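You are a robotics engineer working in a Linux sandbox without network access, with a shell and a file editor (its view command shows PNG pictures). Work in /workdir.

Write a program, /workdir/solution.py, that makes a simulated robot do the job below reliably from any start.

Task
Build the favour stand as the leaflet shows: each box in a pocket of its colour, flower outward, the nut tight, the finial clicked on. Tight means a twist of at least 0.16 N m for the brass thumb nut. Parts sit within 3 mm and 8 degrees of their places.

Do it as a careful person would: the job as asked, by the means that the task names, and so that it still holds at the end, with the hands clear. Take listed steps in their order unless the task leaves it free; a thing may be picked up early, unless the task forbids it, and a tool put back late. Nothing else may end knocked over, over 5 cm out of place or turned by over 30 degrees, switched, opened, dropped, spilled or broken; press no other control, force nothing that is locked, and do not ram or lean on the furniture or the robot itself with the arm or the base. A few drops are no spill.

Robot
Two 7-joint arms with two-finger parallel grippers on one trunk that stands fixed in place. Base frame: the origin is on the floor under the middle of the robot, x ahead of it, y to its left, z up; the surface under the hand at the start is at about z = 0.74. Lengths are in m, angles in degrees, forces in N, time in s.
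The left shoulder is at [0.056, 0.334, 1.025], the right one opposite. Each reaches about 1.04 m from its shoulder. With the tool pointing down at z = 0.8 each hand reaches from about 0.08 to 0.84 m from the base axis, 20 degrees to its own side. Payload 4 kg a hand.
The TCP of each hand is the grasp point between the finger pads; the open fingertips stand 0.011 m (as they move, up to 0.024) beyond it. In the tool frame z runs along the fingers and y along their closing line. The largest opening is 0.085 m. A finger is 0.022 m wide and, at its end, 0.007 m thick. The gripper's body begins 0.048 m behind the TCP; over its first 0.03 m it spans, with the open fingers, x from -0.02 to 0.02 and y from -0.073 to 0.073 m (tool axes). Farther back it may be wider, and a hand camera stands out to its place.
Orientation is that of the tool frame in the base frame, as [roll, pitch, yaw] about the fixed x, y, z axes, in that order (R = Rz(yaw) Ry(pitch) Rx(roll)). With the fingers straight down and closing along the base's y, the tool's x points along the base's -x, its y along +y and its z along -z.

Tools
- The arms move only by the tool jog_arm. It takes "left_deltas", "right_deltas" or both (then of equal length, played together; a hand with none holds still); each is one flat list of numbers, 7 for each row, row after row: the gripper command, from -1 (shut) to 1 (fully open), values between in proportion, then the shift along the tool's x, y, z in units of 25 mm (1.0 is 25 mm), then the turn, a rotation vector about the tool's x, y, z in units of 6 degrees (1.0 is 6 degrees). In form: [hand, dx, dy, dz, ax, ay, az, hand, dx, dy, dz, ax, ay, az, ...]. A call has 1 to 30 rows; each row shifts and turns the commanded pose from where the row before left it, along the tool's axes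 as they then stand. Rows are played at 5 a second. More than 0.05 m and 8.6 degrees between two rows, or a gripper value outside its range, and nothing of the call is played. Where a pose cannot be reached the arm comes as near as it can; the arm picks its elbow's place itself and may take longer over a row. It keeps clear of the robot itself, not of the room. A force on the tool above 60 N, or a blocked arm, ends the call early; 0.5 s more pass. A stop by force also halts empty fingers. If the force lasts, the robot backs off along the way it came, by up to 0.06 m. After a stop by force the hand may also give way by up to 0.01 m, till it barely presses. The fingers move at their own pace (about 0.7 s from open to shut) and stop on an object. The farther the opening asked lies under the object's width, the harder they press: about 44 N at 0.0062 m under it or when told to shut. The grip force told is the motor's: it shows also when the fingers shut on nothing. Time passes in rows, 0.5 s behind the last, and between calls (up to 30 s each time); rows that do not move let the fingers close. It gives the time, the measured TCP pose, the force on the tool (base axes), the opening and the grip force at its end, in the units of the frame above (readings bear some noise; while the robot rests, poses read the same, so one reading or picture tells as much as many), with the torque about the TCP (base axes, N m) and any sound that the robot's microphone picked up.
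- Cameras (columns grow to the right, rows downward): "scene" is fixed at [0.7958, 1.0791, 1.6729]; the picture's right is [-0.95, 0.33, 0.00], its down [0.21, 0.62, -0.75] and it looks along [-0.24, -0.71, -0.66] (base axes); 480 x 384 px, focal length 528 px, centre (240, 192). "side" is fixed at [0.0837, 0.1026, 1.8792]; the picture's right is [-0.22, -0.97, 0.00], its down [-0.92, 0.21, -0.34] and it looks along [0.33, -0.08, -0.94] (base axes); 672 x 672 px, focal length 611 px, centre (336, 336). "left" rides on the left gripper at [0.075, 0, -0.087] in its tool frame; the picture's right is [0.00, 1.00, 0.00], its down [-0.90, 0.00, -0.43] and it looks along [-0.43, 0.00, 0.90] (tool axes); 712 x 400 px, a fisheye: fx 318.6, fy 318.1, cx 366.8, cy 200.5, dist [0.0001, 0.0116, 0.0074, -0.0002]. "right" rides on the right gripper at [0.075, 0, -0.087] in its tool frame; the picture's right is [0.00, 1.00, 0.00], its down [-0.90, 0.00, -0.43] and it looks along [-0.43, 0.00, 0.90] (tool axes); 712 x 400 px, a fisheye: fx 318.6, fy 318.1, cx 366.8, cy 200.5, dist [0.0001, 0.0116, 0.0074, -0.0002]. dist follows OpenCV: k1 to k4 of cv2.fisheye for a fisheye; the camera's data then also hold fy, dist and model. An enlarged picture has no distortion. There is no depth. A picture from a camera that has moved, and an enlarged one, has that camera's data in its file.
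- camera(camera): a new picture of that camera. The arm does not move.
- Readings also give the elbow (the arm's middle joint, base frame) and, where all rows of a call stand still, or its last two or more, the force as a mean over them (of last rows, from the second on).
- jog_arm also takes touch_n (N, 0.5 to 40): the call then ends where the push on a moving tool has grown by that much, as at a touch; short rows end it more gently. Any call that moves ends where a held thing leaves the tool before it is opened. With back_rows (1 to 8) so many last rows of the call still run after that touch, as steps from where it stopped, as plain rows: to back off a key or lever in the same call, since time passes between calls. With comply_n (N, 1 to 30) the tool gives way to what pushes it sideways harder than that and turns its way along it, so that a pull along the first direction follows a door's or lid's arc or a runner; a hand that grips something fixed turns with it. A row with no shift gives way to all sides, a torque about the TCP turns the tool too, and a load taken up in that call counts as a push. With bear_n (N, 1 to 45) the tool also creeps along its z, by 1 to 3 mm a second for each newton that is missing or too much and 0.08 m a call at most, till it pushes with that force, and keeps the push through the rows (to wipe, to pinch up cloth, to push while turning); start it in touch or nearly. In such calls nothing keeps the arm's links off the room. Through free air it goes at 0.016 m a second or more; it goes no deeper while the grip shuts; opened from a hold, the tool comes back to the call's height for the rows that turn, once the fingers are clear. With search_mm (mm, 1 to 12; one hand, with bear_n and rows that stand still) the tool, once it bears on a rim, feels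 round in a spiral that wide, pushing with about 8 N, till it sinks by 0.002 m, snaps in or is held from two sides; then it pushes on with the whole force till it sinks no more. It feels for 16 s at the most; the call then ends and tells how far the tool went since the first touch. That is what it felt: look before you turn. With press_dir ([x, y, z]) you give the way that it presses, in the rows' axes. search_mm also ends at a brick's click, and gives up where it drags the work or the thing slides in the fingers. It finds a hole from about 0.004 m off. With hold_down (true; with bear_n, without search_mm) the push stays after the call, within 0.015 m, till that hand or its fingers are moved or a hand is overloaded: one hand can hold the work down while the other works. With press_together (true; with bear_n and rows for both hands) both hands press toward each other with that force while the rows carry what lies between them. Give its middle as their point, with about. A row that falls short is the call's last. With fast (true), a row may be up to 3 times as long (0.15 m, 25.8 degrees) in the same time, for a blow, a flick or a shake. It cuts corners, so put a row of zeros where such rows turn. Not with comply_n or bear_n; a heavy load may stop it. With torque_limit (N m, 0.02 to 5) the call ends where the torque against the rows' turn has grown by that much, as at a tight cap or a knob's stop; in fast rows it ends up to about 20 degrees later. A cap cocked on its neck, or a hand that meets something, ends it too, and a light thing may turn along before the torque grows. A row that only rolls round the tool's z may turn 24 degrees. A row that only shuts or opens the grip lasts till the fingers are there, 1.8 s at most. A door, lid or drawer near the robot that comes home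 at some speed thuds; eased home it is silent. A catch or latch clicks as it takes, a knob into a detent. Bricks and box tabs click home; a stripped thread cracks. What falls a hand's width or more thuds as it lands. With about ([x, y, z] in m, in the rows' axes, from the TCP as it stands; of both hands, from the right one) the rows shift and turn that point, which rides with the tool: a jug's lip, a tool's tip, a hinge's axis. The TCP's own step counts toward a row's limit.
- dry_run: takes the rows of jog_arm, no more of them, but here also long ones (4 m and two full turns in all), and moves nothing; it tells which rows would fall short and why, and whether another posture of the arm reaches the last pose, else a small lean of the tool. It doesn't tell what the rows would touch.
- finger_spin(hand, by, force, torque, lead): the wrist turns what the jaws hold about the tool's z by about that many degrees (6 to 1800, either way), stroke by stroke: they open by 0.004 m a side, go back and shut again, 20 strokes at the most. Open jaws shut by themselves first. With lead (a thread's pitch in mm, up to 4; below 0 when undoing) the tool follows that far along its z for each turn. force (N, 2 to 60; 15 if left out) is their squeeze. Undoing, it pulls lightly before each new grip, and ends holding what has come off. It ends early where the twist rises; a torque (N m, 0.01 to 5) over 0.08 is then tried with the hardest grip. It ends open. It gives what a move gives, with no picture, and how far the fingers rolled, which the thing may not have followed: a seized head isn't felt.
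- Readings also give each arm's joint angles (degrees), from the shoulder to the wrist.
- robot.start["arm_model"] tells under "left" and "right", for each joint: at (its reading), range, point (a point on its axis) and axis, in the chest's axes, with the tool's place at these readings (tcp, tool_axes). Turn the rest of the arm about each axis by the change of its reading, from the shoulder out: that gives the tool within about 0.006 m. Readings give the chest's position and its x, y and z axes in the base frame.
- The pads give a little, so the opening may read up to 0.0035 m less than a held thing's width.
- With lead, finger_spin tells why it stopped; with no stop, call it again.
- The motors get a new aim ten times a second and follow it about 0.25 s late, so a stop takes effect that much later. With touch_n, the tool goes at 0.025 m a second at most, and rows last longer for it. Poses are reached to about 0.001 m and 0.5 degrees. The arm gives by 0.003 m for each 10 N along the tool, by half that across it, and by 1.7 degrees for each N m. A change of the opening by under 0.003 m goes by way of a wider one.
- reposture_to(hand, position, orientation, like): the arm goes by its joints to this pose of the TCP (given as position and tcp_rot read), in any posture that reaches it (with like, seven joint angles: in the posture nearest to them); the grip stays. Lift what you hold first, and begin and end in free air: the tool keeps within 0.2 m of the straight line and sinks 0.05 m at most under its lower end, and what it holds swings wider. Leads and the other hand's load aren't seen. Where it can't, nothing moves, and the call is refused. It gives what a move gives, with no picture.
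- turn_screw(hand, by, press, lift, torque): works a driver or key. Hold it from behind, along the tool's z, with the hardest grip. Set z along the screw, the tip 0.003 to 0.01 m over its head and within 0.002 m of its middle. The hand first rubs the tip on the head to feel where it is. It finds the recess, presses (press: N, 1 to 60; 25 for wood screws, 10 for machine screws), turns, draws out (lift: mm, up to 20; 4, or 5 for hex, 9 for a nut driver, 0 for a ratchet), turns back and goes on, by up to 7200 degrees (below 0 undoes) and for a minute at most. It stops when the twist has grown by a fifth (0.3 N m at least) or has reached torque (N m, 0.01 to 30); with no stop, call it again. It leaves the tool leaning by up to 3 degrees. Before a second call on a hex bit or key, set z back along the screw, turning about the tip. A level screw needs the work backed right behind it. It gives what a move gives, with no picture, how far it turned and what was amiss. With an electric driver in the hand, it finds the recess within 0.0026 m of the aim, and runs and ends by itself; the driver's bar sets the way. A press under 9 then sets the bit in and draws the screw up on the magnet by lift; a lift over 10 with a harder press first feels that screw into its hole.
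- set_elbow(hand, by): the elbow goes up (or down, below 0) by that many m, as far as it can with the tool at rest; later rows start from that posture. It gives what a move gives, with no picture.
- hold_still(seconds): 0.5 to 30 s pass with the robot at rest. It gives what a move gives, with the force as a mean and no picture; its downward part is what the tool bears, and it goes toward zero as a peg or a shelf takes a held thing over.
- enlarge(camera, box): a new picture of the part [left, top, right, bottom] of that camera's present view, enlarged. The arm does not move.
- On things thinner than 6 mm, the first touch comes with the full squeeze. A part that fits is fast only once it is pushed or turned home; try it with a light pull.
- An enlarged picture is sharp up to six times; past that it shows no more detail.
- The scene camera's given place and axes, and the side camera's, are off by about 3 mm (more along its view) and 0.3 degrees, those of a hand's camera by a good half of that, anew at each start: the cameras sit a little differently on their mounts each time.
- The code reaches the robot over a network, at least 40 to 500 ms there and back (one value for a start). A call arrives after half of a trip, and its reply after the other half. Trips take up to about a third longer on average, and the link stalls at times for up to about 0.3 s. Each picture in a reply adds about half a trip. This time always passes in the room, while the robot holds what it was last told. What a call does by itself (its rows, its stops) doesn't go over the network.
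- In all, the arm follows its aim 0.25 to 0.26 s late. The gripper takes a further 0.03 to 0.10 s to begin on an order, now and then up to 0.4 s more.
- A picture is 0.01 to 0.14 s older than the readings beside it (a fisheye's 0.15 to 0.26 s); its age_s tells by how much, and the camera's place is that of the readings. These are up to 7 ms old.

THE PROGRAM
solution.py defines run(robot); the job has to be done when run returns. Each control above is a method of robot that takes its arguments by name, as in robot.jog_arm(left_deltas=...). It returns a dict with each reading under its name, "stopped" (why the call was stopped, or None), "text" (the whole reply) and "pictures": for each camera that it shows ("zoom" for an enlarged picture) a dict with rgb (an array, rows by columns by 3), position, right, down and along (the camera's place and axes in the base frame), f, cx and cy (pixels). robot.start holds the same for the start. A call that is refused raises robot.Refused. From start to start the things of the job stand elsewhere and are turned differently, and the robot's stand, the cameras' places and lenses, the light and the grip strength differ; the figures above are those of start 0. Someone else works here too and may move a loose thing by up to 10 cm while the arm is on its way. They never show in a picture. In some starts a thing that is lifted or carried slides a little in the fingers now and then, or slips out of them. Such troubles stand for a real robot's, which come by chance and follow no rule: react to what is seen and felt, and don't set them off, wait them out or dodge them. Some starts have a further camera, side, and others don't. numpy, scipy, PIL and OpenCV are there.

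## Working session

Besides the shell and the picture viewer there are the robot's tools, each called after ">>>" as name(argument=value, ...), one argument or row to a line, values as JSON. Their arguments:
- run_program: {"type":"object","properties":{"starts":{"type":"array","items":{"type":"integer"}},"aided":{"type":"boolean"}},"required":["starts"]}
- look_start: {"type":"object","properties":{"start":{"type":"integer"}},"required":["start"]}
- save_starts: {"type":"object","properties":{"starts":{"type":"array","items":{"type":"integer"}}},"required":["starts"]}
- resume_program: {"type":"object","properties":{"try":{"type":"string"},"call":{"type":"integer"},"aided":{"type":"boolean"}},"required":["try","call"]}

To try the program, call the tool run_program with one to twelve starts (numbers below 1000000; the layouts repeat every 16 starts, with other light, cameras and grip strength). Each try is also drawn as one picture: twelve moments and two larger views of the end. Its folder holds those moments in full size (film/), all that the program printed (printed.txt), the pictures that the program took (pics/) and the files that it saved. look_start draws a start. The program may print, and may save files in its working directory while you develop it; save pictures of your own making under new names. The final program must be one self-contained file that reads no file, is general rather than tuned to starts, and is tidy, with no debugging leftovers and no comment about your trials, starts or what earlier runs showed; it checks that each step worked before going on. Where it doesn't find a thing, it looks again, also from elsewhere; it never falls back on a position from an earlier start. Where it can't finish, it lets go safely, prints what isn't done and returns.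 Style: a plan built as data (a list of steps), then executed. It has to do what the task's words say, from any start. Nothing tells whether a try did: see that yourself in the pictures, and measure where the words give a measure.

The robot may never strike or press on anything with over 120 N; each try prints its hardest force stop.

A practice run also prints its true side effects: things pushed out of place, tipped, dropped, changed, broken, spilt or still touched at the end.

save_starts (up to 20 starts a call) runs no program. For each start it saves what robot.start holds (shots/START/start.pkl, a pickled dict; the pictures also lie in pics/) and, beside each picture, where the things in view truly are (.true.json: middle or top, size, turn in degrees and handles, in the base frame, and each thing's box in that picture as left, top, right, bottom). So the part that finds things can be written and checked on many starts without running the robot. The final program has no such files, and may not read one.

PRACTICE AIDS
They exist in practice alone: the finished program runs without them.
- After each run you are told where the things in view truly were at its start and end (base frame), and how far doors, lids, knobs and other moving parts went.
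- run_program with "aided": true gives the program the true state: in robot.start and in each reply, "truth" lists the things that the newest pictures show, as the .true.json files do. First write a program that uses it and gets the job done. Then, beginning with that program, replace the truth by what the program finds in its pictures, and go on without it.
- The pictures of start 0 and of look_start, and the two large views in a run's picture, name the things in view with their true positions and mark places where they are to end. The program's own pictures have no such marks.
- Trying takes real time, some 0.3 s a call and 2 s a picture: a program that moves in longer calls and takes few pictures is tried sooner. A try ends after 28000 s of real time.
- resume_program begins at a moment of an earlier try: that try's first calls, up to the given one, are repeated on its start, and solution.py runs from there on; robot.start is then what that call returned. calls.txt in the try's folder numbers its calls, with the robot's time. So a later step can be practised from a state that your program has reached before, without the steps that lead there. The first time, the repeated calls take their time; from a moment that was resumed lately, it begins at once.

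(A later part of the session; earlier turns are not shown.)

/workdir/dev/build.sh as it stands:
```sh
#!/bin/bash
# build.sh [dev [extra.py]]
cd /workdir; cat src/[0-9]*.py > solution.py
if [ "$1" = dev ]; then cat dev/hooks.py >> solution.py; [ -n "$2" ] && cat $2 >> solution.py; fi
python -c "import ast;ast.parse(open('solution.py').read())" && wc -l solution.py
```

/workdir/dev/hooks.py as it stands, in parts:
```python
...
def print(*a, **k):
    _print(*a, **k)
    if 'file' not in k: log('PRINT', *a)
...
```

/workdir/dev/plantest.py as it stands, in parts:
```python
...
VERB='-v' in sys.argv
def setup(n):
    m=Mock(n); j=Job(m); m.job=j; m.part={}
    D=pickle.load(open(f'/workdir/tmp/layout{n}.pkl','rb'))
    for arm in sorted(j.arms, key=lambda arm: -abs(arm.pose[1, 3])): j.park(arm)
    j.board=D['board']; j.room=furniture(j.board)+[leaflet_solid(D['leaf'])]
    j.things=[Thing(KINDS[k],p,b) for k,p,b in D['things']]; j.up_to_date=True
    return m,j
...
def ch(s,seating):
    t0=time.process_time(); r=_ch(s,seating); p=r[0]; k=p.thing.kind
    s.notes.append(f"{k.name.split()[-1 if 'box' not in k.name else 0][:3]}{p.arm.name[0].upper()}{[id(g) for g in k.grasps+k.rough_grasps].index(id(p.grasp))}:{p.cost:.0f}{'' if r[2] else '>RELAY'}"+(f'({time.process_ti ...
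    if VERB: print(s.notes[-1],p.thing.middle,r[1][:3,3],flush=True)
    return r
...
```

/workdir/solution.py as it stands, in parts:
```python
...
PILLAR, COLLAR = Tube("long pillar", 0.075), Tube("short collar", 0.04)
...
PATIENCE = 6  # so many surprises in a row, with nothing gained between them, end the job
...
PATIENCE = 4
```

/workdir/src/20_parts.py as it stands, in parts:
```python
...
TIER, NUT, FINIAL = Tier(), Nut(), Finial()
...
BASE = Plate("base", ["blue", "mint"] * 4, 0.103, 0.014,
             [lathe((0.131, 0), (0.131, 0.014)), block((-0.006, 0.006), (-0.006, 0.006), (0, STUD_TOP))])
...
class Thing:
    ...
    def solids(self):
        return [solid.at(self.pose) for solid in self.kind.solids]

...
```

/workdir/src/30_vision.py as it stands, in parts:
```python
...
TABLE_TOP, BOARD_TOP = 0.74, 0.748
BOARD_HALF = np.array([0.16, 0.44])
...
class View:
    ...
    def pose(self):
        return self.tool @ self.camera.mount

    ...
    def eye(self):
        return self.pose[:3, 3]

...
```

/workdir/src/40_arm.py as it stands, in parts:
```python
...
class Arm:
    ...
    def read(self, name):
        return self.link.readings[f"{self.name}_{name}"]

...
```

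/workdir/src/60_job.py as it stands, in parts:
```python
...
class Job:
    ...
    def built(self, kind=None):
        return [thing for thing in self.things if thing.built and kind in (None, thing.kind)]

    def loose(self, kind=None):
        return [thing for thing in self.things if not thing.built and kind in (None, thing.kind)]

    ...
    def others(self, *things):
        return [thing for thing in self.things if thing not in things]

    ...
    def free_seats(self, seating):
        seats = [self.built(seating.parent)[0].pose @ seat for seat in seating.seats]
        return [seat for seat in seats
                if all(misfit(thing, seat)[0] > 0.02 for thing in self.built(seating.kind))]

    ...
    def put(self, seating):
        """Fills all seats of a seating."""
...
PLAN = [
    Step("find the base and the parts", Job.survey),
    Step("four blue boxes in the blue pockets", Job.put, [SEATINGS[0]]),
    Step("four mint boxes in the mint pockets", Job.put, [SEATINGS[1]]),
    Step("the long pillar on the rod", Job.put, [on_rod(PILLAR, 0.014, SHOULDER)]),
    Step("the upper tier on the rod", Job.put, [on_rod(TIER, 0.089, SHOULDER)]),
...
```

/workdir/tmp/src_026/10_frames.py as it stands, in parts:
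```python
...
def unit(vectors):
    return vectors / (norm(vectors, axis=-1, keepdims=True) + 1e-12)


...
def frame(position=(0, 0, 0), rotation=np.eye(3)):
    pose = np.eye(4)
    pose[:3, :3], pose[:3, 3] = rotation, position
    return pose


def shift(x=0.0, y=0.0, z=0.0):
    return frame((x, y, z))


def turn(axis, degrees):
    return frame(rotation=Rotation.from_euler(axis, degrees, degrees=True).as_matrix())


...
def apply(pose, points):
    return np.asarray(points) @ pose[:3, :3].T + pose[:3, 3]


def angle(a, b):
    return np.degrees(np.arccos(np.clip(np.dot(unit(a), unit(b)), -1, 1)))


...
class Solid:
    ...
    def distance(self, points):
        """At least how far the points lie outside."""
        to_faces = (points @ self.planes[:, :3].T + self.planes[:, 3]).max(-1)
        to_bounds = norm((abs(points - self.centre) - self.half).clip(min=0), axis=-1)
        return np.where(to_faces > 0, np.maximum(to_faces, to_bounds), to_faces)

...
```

```bash
cd /workdir; cat src/40_arm.py; cat dev/mock.py
```

```text
# ---------------------------------------------------------------------------- the arms

UPPER_ARM, FOREARM, HAND = 0.4207, 0.3144, 0.3095
LIMB_RADIUS = 0.052
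JOINT_SIGNS = {"left": np.array([-1, 1, 1, 1, 1, 1, 1]), "right": np.array([1, 1, -1, 1, -1, 1, -1])}
SWIVELS = np.arange(-45, 46, 15)  # of the elbow, about the line from the shoulder to the wrist


def ball_joint(rotations):
    """Both sets of z, y, z angles that give the rotations."""
    first = np.degrees(np.column_stack([np.arctan2(rotations[:, 1, 2], rotations[:, 0, 2]),
                                        np.arccos(rotations[:, 2, 2].clip(-1, 1)),
                                        np.arctan2(rotations[:, 2, 1], -rotations[:, 2, 0])]))
    return first, first * [1, -1, 1] + [180, 0, 180]


class Link:
    """The robot, with its latest readings."""

    def __init__(self, robot):
        self.robot, self.readings = robot, dict(robot.start)
        self.clicks = 0  # how many have been heard

    def call(self, control, **arguments):
        reply = getattr(self.robot, control)(**arguments)
        self.readings.update(reply)
        self.clicks += "snap" in str(reply.get("heard"))
        return reply


class Arm:
    def __init__(self, link, name):
        self.link, self.name, self.side = link, name, 1 if name == "left" else -1
        start, model = link.readings, link.readings["arm_model"][name]
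        chest = frame(start["chest position"], np.transpose(start["chest axes"]))
        self.zero, self.limits = np.array(model["at"]), np.array(model["range"])
        self.pivots, self.axes = apply(chest, model["point"]), unit(model["axis"] @ chest[:3, :3].T)
        self.tool = chest @ frame(model["tcp"], np.transpose(model["tool_axes"]))
        self.shoulder = np.append(self.pivots[0, :2], self.pivots[1, 2])
        self.opening = min(self.read("gripper_width"), OPEN)
        self.load, self.hold = None, None  # the thing in the hand, and its pose in the tool's frame
        self.aim = self.pose  # the commanded pose, from which rows start
        self.parked, self.home = False, []  # the posture in which it parks, once that is known
        self.camera = Camera(start["pictures"][name], self.pose)
        self.first_view = self.view(start["pictures"][name])

    # -- state

    def read(self, name):
        return self.link.readings[f"{self.name}_{name}"]

    @property
    def pose(self):
        rotation = Rotation.from_euler("xyz", self.read("tcp_rot"), degrees=True)
        return frame(self.read("position"), rotation.as_matrix())

    @property
    def joints(self):
        return np.array(self.read("joint angles"))

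    @property
    def width(self):
        return round(min(self.read("gripper_width"), OPEN), 3)

    @property
    def gripping(self):
        return self.read("gripper_force") > 2.5

    @property
    def skin(self):
        """Points on the hand and its load, in the tool's frame."""
        load = [apply(self.hold, self.load.kind.skin)] if self.load else []
        return np.vstack([hand_skin(self.width)] + load)

    @property
    def solids(self):
        """The room that it takes up."""
        pose = self.pose
        bends = [self.shoulder, self.read("elbow"), apply(pose, (0, 0, -HAND)), apply(pose, (0, 0, -0.1))]
        ball = LIMB_RADIUS * unit(np.array([c for c in itertools.product((-1, 0, 1), repeat=3) if any(c)]))
        limbs = [Solid(np.vstack([a + ball, b + ball])) for a, b in zip(bends, bends[1:])]
        return limbs + [Solid(apply(pose, self.skin))]

    # -- kinematics

    def forward(self, joints):
        """The tool's poses and the elbow's places for rows of joint angles."""
        chain = [np.eye(4)]
        for pivot, axis, change in zip(self.pivots, self.axes, (np.array(joints) - self.zero).T):
            step = np.tile(np.eye(4), (len(change), 1, 1))
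            step[:, :3, :3] = Rotation.from_rotvec(np.outer(change, axis), degrees=True).as_matrix()
            step[:, :3, 3] = pivot - step[:, :3, :3] @ pivot
            chain.append(chain[-1] @ step)
        return chain[-1] @ self.tool, (chain[3] @ [*self.pivots[3], 1])[:, :3]

    def postures(self, pose):
        """Joint angles that about reach a pose, with their elbows and how awkward they are."""
        span = apply(pose, (0, 0, -HAND)) - self.shoulder
        length, along = norm(span), unit(span)
        if not 0.26 < length < 0.726:
            return None
        up = unit([0, 0, 1] - along[2] * along)
        ahead = (UPPER_ARM ** 2 + length ** 2 - FOREARM ** 2) / (2 * length)
        swivels = np.radians(SWIVELS)[:, None]
        out = np.cos(swivels) * up + np.sin(swivels) * np.cross(up, along) * self.side
        elbows = ahead * along + np.sqrt(UPPER_ARM ** 2 - ahead ** 2) * out
        upper, lower = unit(elbows), unit(span - elbows)
        hinge = unit(np.cross(upper, lower))
        upper_axes, lower_axes = (np.stack([np.cross(hinge, limb), hinge, limb], axis=2)
                                  for limb in (upper, lower))
        bend = np.full((len(SWIVELS), 1), angle(upper[0], lower[0]))
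        wrists = ball_joint(lower_axes.transpose(0, 2, 1) @ pose[:3, :3] * [-1, -1, 1])
        joints = np.vstack([np.hstack([shoulder, bend, wrist])
                            for shoulder in ball_joint(upper_axes) for wrist in wrists])
        joints = ((joints + 180) % 360 - 180) * JOINT_SIGNS[self.name]
        slack = np.minimum(joints - self.limits[:, 0], self.limits[:, 1] - joints)
        cost = (np.tile(SWIVELS, 4) / 20) ** 2 + 6 * ramp(length, 0.68, 0.726) ** 2
        cost += 8 * (ramp(-slack, -18, -4) ** 2).sum(1) + 10 * ramp(-abs(joints[:, 5]), -30, -10) ** 2
        cost += 3 * ramp(abs(joints[:, [2, 4]]), 80, 140).sum(1)
        cost[(slack.min(1) < 4) | (abs(joints[:, 5]) < 10)] = np.inf
        return joints, np.tile(elbows, (4, 1)) + self.shoulder, cost

    def exact(self, joints, pose):
        """The joint angles next to the given ones that reach the pose exactly."""
        for _ in range(4):
            poses = self.forward(joints + np.vstack([np.zeros(7), np.eye(7) * 0.1]))[0]
            errors = np.array([[*(pose[:3, 3] - near[:3, 3]) * 200, *rotation_between(near, pose)]
                               for near in poses])
            slope = (errors[0] - errors[1:]) / 0.1
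            joints = joints + slope @ np.linalg.solve(slope.T @ slope + 1e-3 * np.eye(6), errors[0])
        return joints.clip(self.limits[:, 0] + 1, self.limits[:, 1] - 1)

    def limbs(self, poses, elbows):
        """The middles of balls of LIMB_RADIUS that fill the arm."""
        wrists, palms = (np.broadcast_to(poses[..., :3, 3] - back * poses[..., :3, 2], elbows.shape)
                         for back in (HAND, 0.17))
        return np.concatenate([np.linspace(0.6 * self.shoulder + 0.4 * elbows, elbows, 6, axis=1),
                               np.linspace(elbows, wrists, 7, axis=1),
                               np.linspace(wrists, palms, 5, axis=1)], axis=1)

    # -- motion

    def act(self, control, aim=None, **arguments):
        """Runs a control that should end at the aim, and notices if the load has gone."""
        self.parked = False
        reply = self.link.call(control, **arguments)
        arrived = aim is not None and not reply["stopped"] and norm((aim - self.pose)[:3, 3]) < 0.003
        self.aim = aim if arrived else self.pose
        if self.load:
            self.load.pose = self.pose @ self.hold
            if not self.gripping:
                name, self.load = self.load.kind.name, None
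                raise Surprise(f"the {name} has left the fingers")
        return reply

    def jog(self, rows, **guard):
        """Plays rows of a shift and a turn in the tool's axes; gives the last reply."""
        command = float(np.clip(2 * self.opening / OPEN - 1, -1, 1))
        for first in range(0, len(rows), 30):
            aim, deltas = self.aim, []
            for row in np.array(rows[first:first + 30], float):
                aim = aim @ twist([*row[:3], *np.radians(row[3:])])
                deltas += [command, *(row / [0.025, 0.025, 0.025, 6, 6, 6]).tolist()]
            reply = self.act("jog_arm", None if "bear_n" in guard else aim,
                             **{f"{self.name}_deltas": deltas}, **guard)
            if reply["stopped"]:
                break
        return reply

    def glide(self, pose, slow=0.0, **guard):
        """Moves in a straight line, over the last part of it slowly; gives the last reply."""
        start = self.aim
        move, spin = pose[:3, 3] - start[:3, 3], rotation_between(start, pose)
        length = max(norm(move), 1e-6)
        slow = min(slow, length)
        quick = int(np.ceil(max((length - slow) / 0.02, norm(spin) / 5 * (slow < length))))
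        shares = np.append(np.linspace(0, 1 - slow / length, quick + 1),
                           np.linspace(1 - slow / length, 1, int(np.ceil(slow / 0.002)) + 1)[1:])
        rows = []
        for done, more in zip(shares, np.diff(shares)):
            axes = start[:3, :3] @ Rotation.from_rotvec(spin * done, degrees=True).as_matrix()
            rows.append([*(move @ axes) * more, *spin * more])
        return self.jog(rows + [np.zeros(6)], **guard)

    def feel_in(self, force):
        """Bears down with the load and feels round for the way in."""
        self.jog(np.zeros((4, 6)), bear_n=force, search_mm=3, press_dir=(-self.pose[2, :3]).tolist())

    def grip(self, opening):
        self.opening = opening
        self.jog(np.zeros((1, 6)))

    def torque(self):
        """The torque on the tool about the upright, as a mean."""
        return np.mean([self.act("hold_still", self.aim, seconds=0.5)[f"{self.name}_ft_torque"][2]
                        for _ in range(3)])

    def try_twist(self, wanted):
        """Grips the nut and turns it in tiny steps till it resists with the wanted torque; gives that."""
        if self.joints[6] * JOINT_SIGNS[self.name][6] > 150:  # the wrist is near its stop
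            self.jog([[0, 0, 0, 0, 0, -15]] * 2)
        self.grip(0)
        for _ in range(12):
            self.jog([[0, 0, 0, 0, 0, 0.3]])
            if (torque := self.torque()) >= wanted:
                break
        return torque

    def swing(self, joints, pose=None):
        """Goes straight in joint space, in as few parts as the robot accepts."""
        for _ in range(20):
            path = np.linspace(self.joints, joints, 9)
            poses = self.forward(path)[0]
            poses[-1] = poses[-1] if pose is None else pose
            for stop in range(8, 0, -1):
                places = poses[:stop + 1, :3, 3]
                bulge = norm(places - np.linspace(places[0], places[-1], stop + 1), axis=1).max()
                sag = places[[0, -1], 2].min() - places[:, 2].min()
                if bulge < 0.12 and sag < 0.03 and self.reposture(poses[stop], path[stop]):
                    break
            else:
                stop = min(int(np.ceil(64 / max(abs(joints - self.joints).max(), 1))), 8)
                self.glide(poses[stop])
            if norm((self.pose - poses[stop])[:3, 3]) > 0.01:
                break
            if stop == 8:
                return
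        raise Surprise(f"the {self.name} arm was stopped on its way")

    def reposture(self, pose, joints):
        """Gives False if the robot refuses the move."""
        orientation = Rotation.from_matrix(pose[:3, :3]).as_euler("xyz", degrees=True)
        try:
            return self.act("reposture_to", pose, hand=self.name, position=pose[:3, 3].tolist(),
                            orientation=orientation.tolist(), like=joints.tolist())
        except self.link.robot.Refused:
            return False

    # -- pictures

    def view(self, picture):
        return View(picture, self.camera, self.pose, [solid.at(self.pose) for solid in fingers(self.width)])

    def look(self, centre=None, radius=None):
        """A new picture: the whole view, or enlarged round a point."""
        if centre is None:
            return self.view(self.link.call("camera", camera=self.name)["pictures"][self.name])
        wide = self.first_view
        seen_at_first = apply(wide.tool @ inv(self.pose), centre)
        half = min(radius / wide.pixel_size(seen_at_first), wide.size[1] / 2 - 1)
        middle = wide.project(seen_at_first).clip(half, wide.size - half)
        box = np.append(middle - half, middle + half).clip(0, np.tile(wide.size, 2)).tolist()
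        return self.view(self.link.call("enlarge", camera=self.name, box=box)["pictures"]["zoom"])


"""Kinematic stand-in for the robot, to test planning without pictures."""
exec(open('/workdir/dev/data.py').read())
class Refused(Exception): pass
class Mock:
    Refused=Refused
    def __init__(s,n): s.start=pickle.load(open(f'/workdir/shots/{n}/start.pkl','rb')); s.t=0; s.calls=0
    def set(s,a,q,P=None):
        Ps,E=a.forward([q]); P=Ps[0] if P is None else P; h=a.name; s.calls+=1
        return {h+'_position':P[:3,3].tolist(),h+'_tcp_rot':Rotation.from_matrix(P[:3,:3]).as_euler('xyz',degrees=True).tolist(),h+'_joint angles':list(q),h+'_elbow':E[0],'stopped':None,'t':s.t,'heard':'snap'}
    def arm(s,h): return next(a for a in s.job.arms if a.name==h)
    def reposture_to(s,hand,position,orientation,like):
        a=s.arm(hand); s.t+=1+abs(np.array(like)-a.joints).max()/20
        P=frame(position,Rotation.from_euler('xyz',orientation,degrees=True).as_matrix()); e=norm(a.forward([like])[0][0][:3,3]-position)
        if e>0.002: print('   !! exact ik error',e,np.round(like))
        return s.set(a,np.array(like),P)
    def jog_arm(s,**k):
        h='left' if 'left_deltas' in k else 'right'; a=s.arm(h); P=a.pose; q=a.joints; rows=np.reshape(k[h+'_deltas'],(-1,7))
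        assert len(rows)<=30
        for r in rows:
            assert norm(r[1:4])<=2 and (norm(r[4:])<=1.43 or (norm(r[1:6])==0 and abs(r[6])<=4)),r
            P=P@twist([*r[1:4]*0.025,*np.radians(r[4:]*6)])
            if r[1:].any(): q=a.exact(q,P)
        e=norm(a.forward([q])[0][0][:3,3]-P[:3,3])
        if e>0.002: print('   !! jog out of reach',e,np.round(q))
        s.t+=0.9+0.2*len(rows); out=s.set(a,q,P); w=(rows[-1,0]+1)*0.0425; g=getattr(s,'part',{}).get(h,0)
        out[h+'_gripper_width']=max(w,g); out[h+'_gripper_force']=10*(g>w); return out
    def finger_spin(s,**k): s.t+=170; return {'stopped':'x'}
    def hold_still(s,**k): return {'stopped':None}|{h+'_ft_torque':[0,0,.3*(s.arm(h).opening==0)] for h in ('left','right')}
    def camera(s,camera): return {'pictures':s.start['pictures']}
    def enlarge(s,camera,box): return {'pictures':{'zoom':s.start['pictures'][camera]}}
```

```bash
cd /workdir; cat > dev/droptest.py <<'E'
"""droptest.py KIND first last: random landings of a dropped part, planned through with the mock"""
import sys; ARG=sys.argv[1:]; sys.argv=sys.argv[:1]+[a for a in ARG if a=='-v']
__name__='x'
exec(open('/workdir/dev/plantest.py').read())
def settle(t,a,*r): return t,a
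STEP_OF={'blue':1,'mint':2,'pillar':3,'tier':4,'collar':5,'nut':6,'pink':8,'finial':9}
def staged(n,k):
    m,j=setup(n); j.notes=[]
    for step in PLAN[1:k]:
        if step.action is Job.put:
            s=step.arguments[0]
            for seat in j.free_seats(s):
                t=j.loose(s.kind)[0]; t.pose=seat; t.built=True
    return m,j
def top_at(j,pts):
    base=j.built(BASE)[0].pose[:3,3]
    on=norm(pts[:,:2]-base[:2],axis=1)<0.131
    board=np.all(abs(pts[:,:2]-j.board[:2])<BOARD_HALF,axis=1)
    return np.where(on,0.762,np.where(board,BOARD_TOP,TABLE_TOP))
def land(j,t,rng):
    kind=t.kind; base=j.built(BASE)[0].pose[:3,3]; others=[s for o in j.others(t) for s in (o.solids if o.kind is not BASE else o.solids[1:])]
    rests={'box':[np.eye(4)]*3+[turn('y',110),turn('y',-110),turn('x',90)],'pillar':[turn('y',90)],'collar':[turn('y',90)]*2+[np.eye(4)],'nut':[np.eye(4),NUT.rests[1]],'finial':FINIAL.rests,'tier':[np.eye(4)]}[kind.name.split()[-1]]
    src=t.middle
    for _ in range(500):
        R=turn('z',rng.uniform(0,360))@rests[rng.integers(len(rests))]
        xy=src[:2]+rng.uniform(0,0.9)*(base[:2]-src[:2])+rng.normal(0,0.06,2)
        if not(-0.19<xy[0]-j.board[0]<0.33 and abs(xy[1]-j.board[1])<0.6): continue
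        def at(xy):
            P=frame([*xy,0])@R@frame(-kind.middle); sk=apply(P,kind.skin); tops=top_at(j,sk)
            P=shift(z=(tops-sk[:,2]).max())@P; sk=apply(P,kind.skin)
            ok=top_at(j,apply(P,kind.middle)[None])[0]==tops.max()
            return P,min(min(s.distance(sk).min() for s in others+j.room[2:]),0.05),ok
        P,g,ok=at(xy)
        if g<0.0005 or not ok: continue
        if rng.random()<0.6:
            d=unit(np.append(rng.normal(size=2),0))[:2]
            for _ in range(60):
                P2,g2,ok2=at(xy+0.002*d)
                if g2<0.0005 or not ok2: break
                xy=xy+0.002*d; P,g=P2,g2
        t.pose=P; return g,round(angle(P[:3,2],[0,0,1]))
name=ARG[0]; bad=0
for seed in (range(int(ARG[1]),int(ARG[2])) if ',' not in ARG[1] else map(int,filter(None,ARG[1].split(',')))):
    rng=np.random.default_rng(seed); n=seed%16; k=STEP_OF[name]; m,j=staged(n,k); s=PLAN[k].arguments[0]
    for seat in j.free_seats(s)[1:]:
        t=j.loose(s.kind)[rng.integers(len(j.loose(s.kind)))]; t.pose=seat; t.built=True
    t=j.loose(s.kind)[0]; g,tilt=land(j,t,rng); t0=time.process_time(); mid=t.middle
    near=min(j.others(t),key=lambda o:min(x.distance(apply(t.pose,t.kind.skin)).min() for x in (o.solids if o.kind is not BASE else o.solids[1:])))
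    try: j.put(s); res=''
    except Surprise as e: res='FAIL '+str(e)[:30]; bad+=1
    if res or len(j.notes)>2 or VERB: print(seed,name,(mid-[*j.board[:2],0]).round(3),'r',round(norm((mid-j.built(BASE)[0].middle)[:2]),3),'tilt',tilt,'gap',round(g*1e3),near.kind.name,int(near.built),' '.join(j.notes),res,f'{time.process_time()-t0:.0f}s',flush=True)
print(name,'bad',bad)
E
(timeout 550 dev/py dev/droptest.py pillar 0 40 > tmp/a.txt; timeout 200 dev/py dev/droptest.py nut 0 30 >> tmp/a.txt) & (timeout 280 dev/py dev/droptest.py pink 0 30 > tmp/b.txt; timeout 280 dev/py dev/droptest.py finial 0 30 >> tmp/b.txt); wait; cat tmp/a.txt tmp/b.txt | cut -c1-200
```

```text
10 pillar [ 0.04  -0.327  0.764] r 0.326 tilt 90 gap 2 upper tier 0 pilL0:46 FAIL the left arm has no free way 8s
13 pillar [-0.038 -0.461  0.756] r 0.467 tilt 90 gap 19 pink box 0 pinR2:2>RELAY finR0:1>RELAY colL0:2>RELAY colL0:5>RELAY colR2:7>RELAY colR2:6>RELAY FAIL the long pillar would not go i 10s
16 pillar [ 0.199 -0.351  0.756] r 0.354 tilt 90 gap 50 upper tier 0  FAIL no way was found to bring the  0s
19 pillar [ 0.119 -0.144  0.764] r 0.173 tilt 90 gap 10 mint box 1 colL0:2>RELAY tieL0:2>RELAY FAIL no way was found to bring the  5s
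22 pillar [ 0.074 -0.137  0.764] r 0.147 tilt 90 gap 12 blue box 1 tieR5:2>RELAY FAIL no way was found to bring the  2s
23 pillar [ 0.056 -0.013  0.778] r 0.037 tilt 90 gap 10 base 1  FAIL no way was found to bring the  1s
27 pillar [ 0.254 -0.35   0.756] r 0.386 tilt 90 gap 12 upper tier 0  FAIL no way was found to bring the  0s
32 pillar [ 0.118 -0.062  0.778] r 0.054 tilt 90 gap 2 blue box 1  FAIL no way was found to bring the  1s
37 pillar [ 0.183 -0.233  0.756] r 0.253 tilt 90 gap 24 upper tier 0 tieL0:2>RELAY FAIL no way was found to bring the  3s
39 pillar [-0.006 -0.151  0.764] r 0.15 tilt 90 gap 12 blue box 1 tieL5:2>RELAY FAIL no way was found to bring the  5s
pillar bad 10
0 nut [ 0.064 -0.435  0.763] r 0.428 tilt 90 gap 50 pink box 0 pinR0:2>RELAY finR0:1>RELAY FAIL no way was found to bring the  3s
1 nut [-0.035 -0.231  0.763] r 0.242 tilt 90 gap 1 pink box 0 pinR20:5>RELAY finL1:7>RELAY pinL21:16>RELAY FAIL no way was found to bring the  8s
4 nut [ 0.059 -0.145  0.763] r 0.146 tilt 90 gap 16 blue box 1  FAIL no way was found to bring the  0s
6 nut [-0.018 -0.143  0.763] r 0.149 tilt 90 gap 19 blue box 1  FAIL no way was found to bring the  0s
7 nut [-0.02  -0.152  0.763] r 0.154 tilt 90 gap 29 blue box 1  FAIL no way was found to bring the  0s
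9 nut [ 0.044 -0.058  0.777] r 0.061 tilt 90 gap 19 blue box 1  FAIL no way was found to bring the  0s
10 nut [ 0.03  -0.033  0.767] r 0.032 tilt 0 gap 1 long pillar 1  FAIL no way was found to bring the  1s
12 nut [ 0.055 -0.334  0.763] r 0.336 tilt 90 gap 50 pink box 0 pinR12:2>RELAY pinR8:4>RELAY FAIL no way was found to bring the  5s
13 nut [ 0.083 -0.034  0.777] r 0.071 tilt 90 gap 12 mint box 1  FAIL no way was found to bring the  0s
14 nut [-0.108 -0.366  0.763] r 0.391 tilt 90 gap 50 pink box 0  FAIL no way was found to bring the  0s
15 nut [ 0.128 -0.22   0.763] r 0.246 tilt 90 gap 50 pink box 0 pinR12:2>RELAY pinR12:2>RELAY pinR14:3>RELAY pinR14:2>RELAY pinR16:3>RELAY pinR16:3>RELAY FAIL the nut would not go into its  8s
16 nut [ 0.159 -0.299  0.763] r 0.294 tilt 90 gap 50 blue box 1  FAIL no way was found to bring the  0s
18 nut [-0.019 -0.141  0.763] r 0.147 tilt 90 gap 22 blue box 1 pinR2:1>RELAY pinR2:2>RELAY pinR4:3>RELAY pinR4:3>RELAY pinR6:4>RELAY pinR6:4>RELAY FAIL the nut would not go into its  9s
22 nut [-0.126 -0.346  0.763] r 0.377 tilt 90 gap 12 pink box 0 pinR8:3>RELAY pinR13:2>RELAY pinR6:3>RELAY finR0:1>RELAY FAIL no way was found to bring the  6s
23 nut [ 0.15  -0.388  0.763] r 0.406 tilt 90 gap 50 pink box 0  FAIL no way was found to bring the  0s
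24 nut [ 0.003 -0.21   0.763] r 0.249 tilt 90 gap 50 blue box 1  FAIL no way was found to bring the  0s
25 nut [-0.037 -0.275  0.763] r 0.28 tilt 90 gap 50 pink box 0 pinR14:2>RELAY FAIL no way was found to bring the  3s
26 nut [-0.015 -0.123  0.777] r 0.129 tilt 90 gap 7 blue box 1 pinR2:1>RELAY FAIL no way was found to bring the  2s
29 nut [ 0.159 -0.227  0.763] r 0.267 tilt 90 gap 50 mint box 1  FAIL no way was found to bring the  0s
nut bad 19
2 pink [0.053 0.059 0.785] r 0.068 tilt 0 gap 2 mint box 1  FAIL no way was found to bring the  1s
4 pink [-0.06  -0.492  0.748] r 0.496 tilt 110 gap 50 blue box 1 pinR31:14>RELAY FAIL the right arm has no free way 14s
5 pink [-0.026 -0.204  0.756] r 0.249 tilt 110 gap 50 mint box 1  FAIL no way was found to bring the  0s
8 pink [-0.025  0.094  0.771] r 0.16 tilt 90 gap 25 mint box 1  FAIL no way was found to bring the  0s
9 pink [-0.105 -0.171  0.756] r 0.211 tilt 110 gap 50 mint box 1  FAIL no way was found to bring the  1s
14 pink [ 0.026 -0.029  0.785] r 0.03 tilt 0 gap 1 long pillar 1  FAIL no way was found to bring the  1s
18 pink [-0.035  0.01   0.77 ] r 0.056 tilt 110 gap 9 blue box 1  FAIL no way was found to bring the  0s
20 pink [-0.154  0.091  0.771] r 0.2 tilt 90 gap 50 mint box 1  FAIL no way was found to bring the  1s
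22 pink [0.03  0.045 0.785] r 0.045 tilt 0 gap 1 long pillar 1  FAIL no way was found to bring the  1s
23 pink [-0.061 -0.161  0.756] r 0.178 tilt 110 gap 30 mint box 1  FAIL no way was found to bring the  0s
28 pink [-0.069 -0.258  0.771] r 0.273 tilt 90 gap 16 finial 0 finL1:7>RELAY FAIL no way was found to bring the  5s
29 pink [-0.132 -0.082  0.756] r 0.177 tilt 110 gap 31 mint box 1  FAIL no way was found to bring the  0s
pink bad 12
0 finial [-0.018 -0.526  0.755] r 0.533 tilt 110 gap 50 blue box 1  FAIL no way was found to bring the  1s
1 finial [ 0.013 -0.026  0.777] r 0.031 tilt 150 gap 2 long pillar 1  FAIL no way was found to bring the  1s
4 finial [-0.054 -0.008  0.777] r 0.077 tilt 150 gap 2 blue box 1  FAIL no way was found to bring the  1s
6 finial [ 0.01  -0.144  0.763] r 0.145 tilt 110 gap 12 blue box 1  FAIL no way was found to bring the  0s
7 finial [-0.075 -0.133  0.763] r 0.161 tilt 110 gap 20 mint box 1  FAIL no way was found to bring the  1s
9 finial [-0.029  0.1    0.777] r 0.112 tilt 150 gap 2 mint box 1  FAIL no way was found to bring the  1s
10 finial [0.075 0.054 0.774] r 0.074 tilt 80 gap 1 mint box 1  FAIL no way was found to bring the  1s
11 finial [-0.047 -0.037  0.763] r 0.146 tilt 150 gap 17 mint box 1  FAIL no way was found to bring the  0s
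12 finial [-0.114 -0.104  0.763] r 0.169 tilt 150 gap 31 mint box 1  FAIL no way was found to bring the  1s
13 finial [-0.018 -0.188  0.763] r 0.194 tilt 150 gap 50 blue box 1  FAIL no way was found to bring the  1s
14 finial [0.233 0.017 0.755] r 0.209 tilt 150 gap 50 blue box 1  FAIL no way was found to bring the  1s
16 finial [ 0.144 -0.428  0.763] r 0.421 tilt 150 gap 50 blue box 1  FAIL no way was found to bring the  1s
18 finial [-0.054  0.017  0.777] r 0.076 tilt 110 gap 1 blue box 1  FAIL no way was found to bring the  1s
20 finial [ 0.174 -0.022  0.752] r 0.153 tilt 80 gap 19 blue box 1  FAIL no way was found to bring the  1s
21 finial [ 0.112 -0.034  0.774] r 0.042 tilt 80 gap 10 long pillar 1  FAIL no way was found to bring the  1s
24 finial [ 0.023 -0.137  0.763] r 0.175 tilt 150 gap 41 mint box 1  FAIL no way was found to bring the  0s
26 finial [0.109 0.121 0.763] r 0.148 tilt 110 gap 9 mint box 1  FAIL no way was found to bring the  1s
29 finial [ 0.081 -0.203  0.763] r 0.213 tilt 110 gap 50 blue box 1  FAIL no way was found to bring the  1s
finial bad 18
```

```bash
cd /workdir; grep -hE "hand (upper tier|nut|finial|long pillar|short collar)" runs/02[6-9]*/log.txt runs/03*/log.txt | sed -E 's/^[0-9]+ +hand //' | python -c "
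import sys,re
for l in sys.stdin:
    v=eval(re.findall(r'\[[^\]]*\]',l)[0]); r=eval(re.findall(r'\[[^\]]*\]',l)[1])
    if max(map(abs,v))>2.5 or max(map(abs,r))>5: print(l.strip())
"; dev/py dev/resume.py 030_start1048 76; cat >> solution.py <<'E'
PILLAR.squeeze = 0.01
PLAN = PLAN[:4]; PATIENCE = 1
E
```

```text
finial 136 [1.9, 0.2, -3.6] [-2.3, 0.0, -0.1] sup 0.87
nut 87 [-1.7, -1.1, 2.8] [-0.1, -3.6, 0.0] sup 0.68
long pillar 70 [-4.7, 1.2, 1.6] [0.0, 3.3, 0.4] sup 0.96
upper tier 74 [-3.8, 1.0, 2.9] [-2.3, 1.2, 2.2] sup 1.0
finial 109 [2.0, -0.5, -3.5] [2.0, 0.0, 0.2] sup 0.91
finial 108 [-0.3, 0.1, -3.1] [-1.2, -0.1, 1.4] sup 1.0
short collar 66 [-4.9, 0.4, 0.9] [0.0, 4.1, -0.0] sup 0.98
2143 solution.py
call 266 put/examine
```

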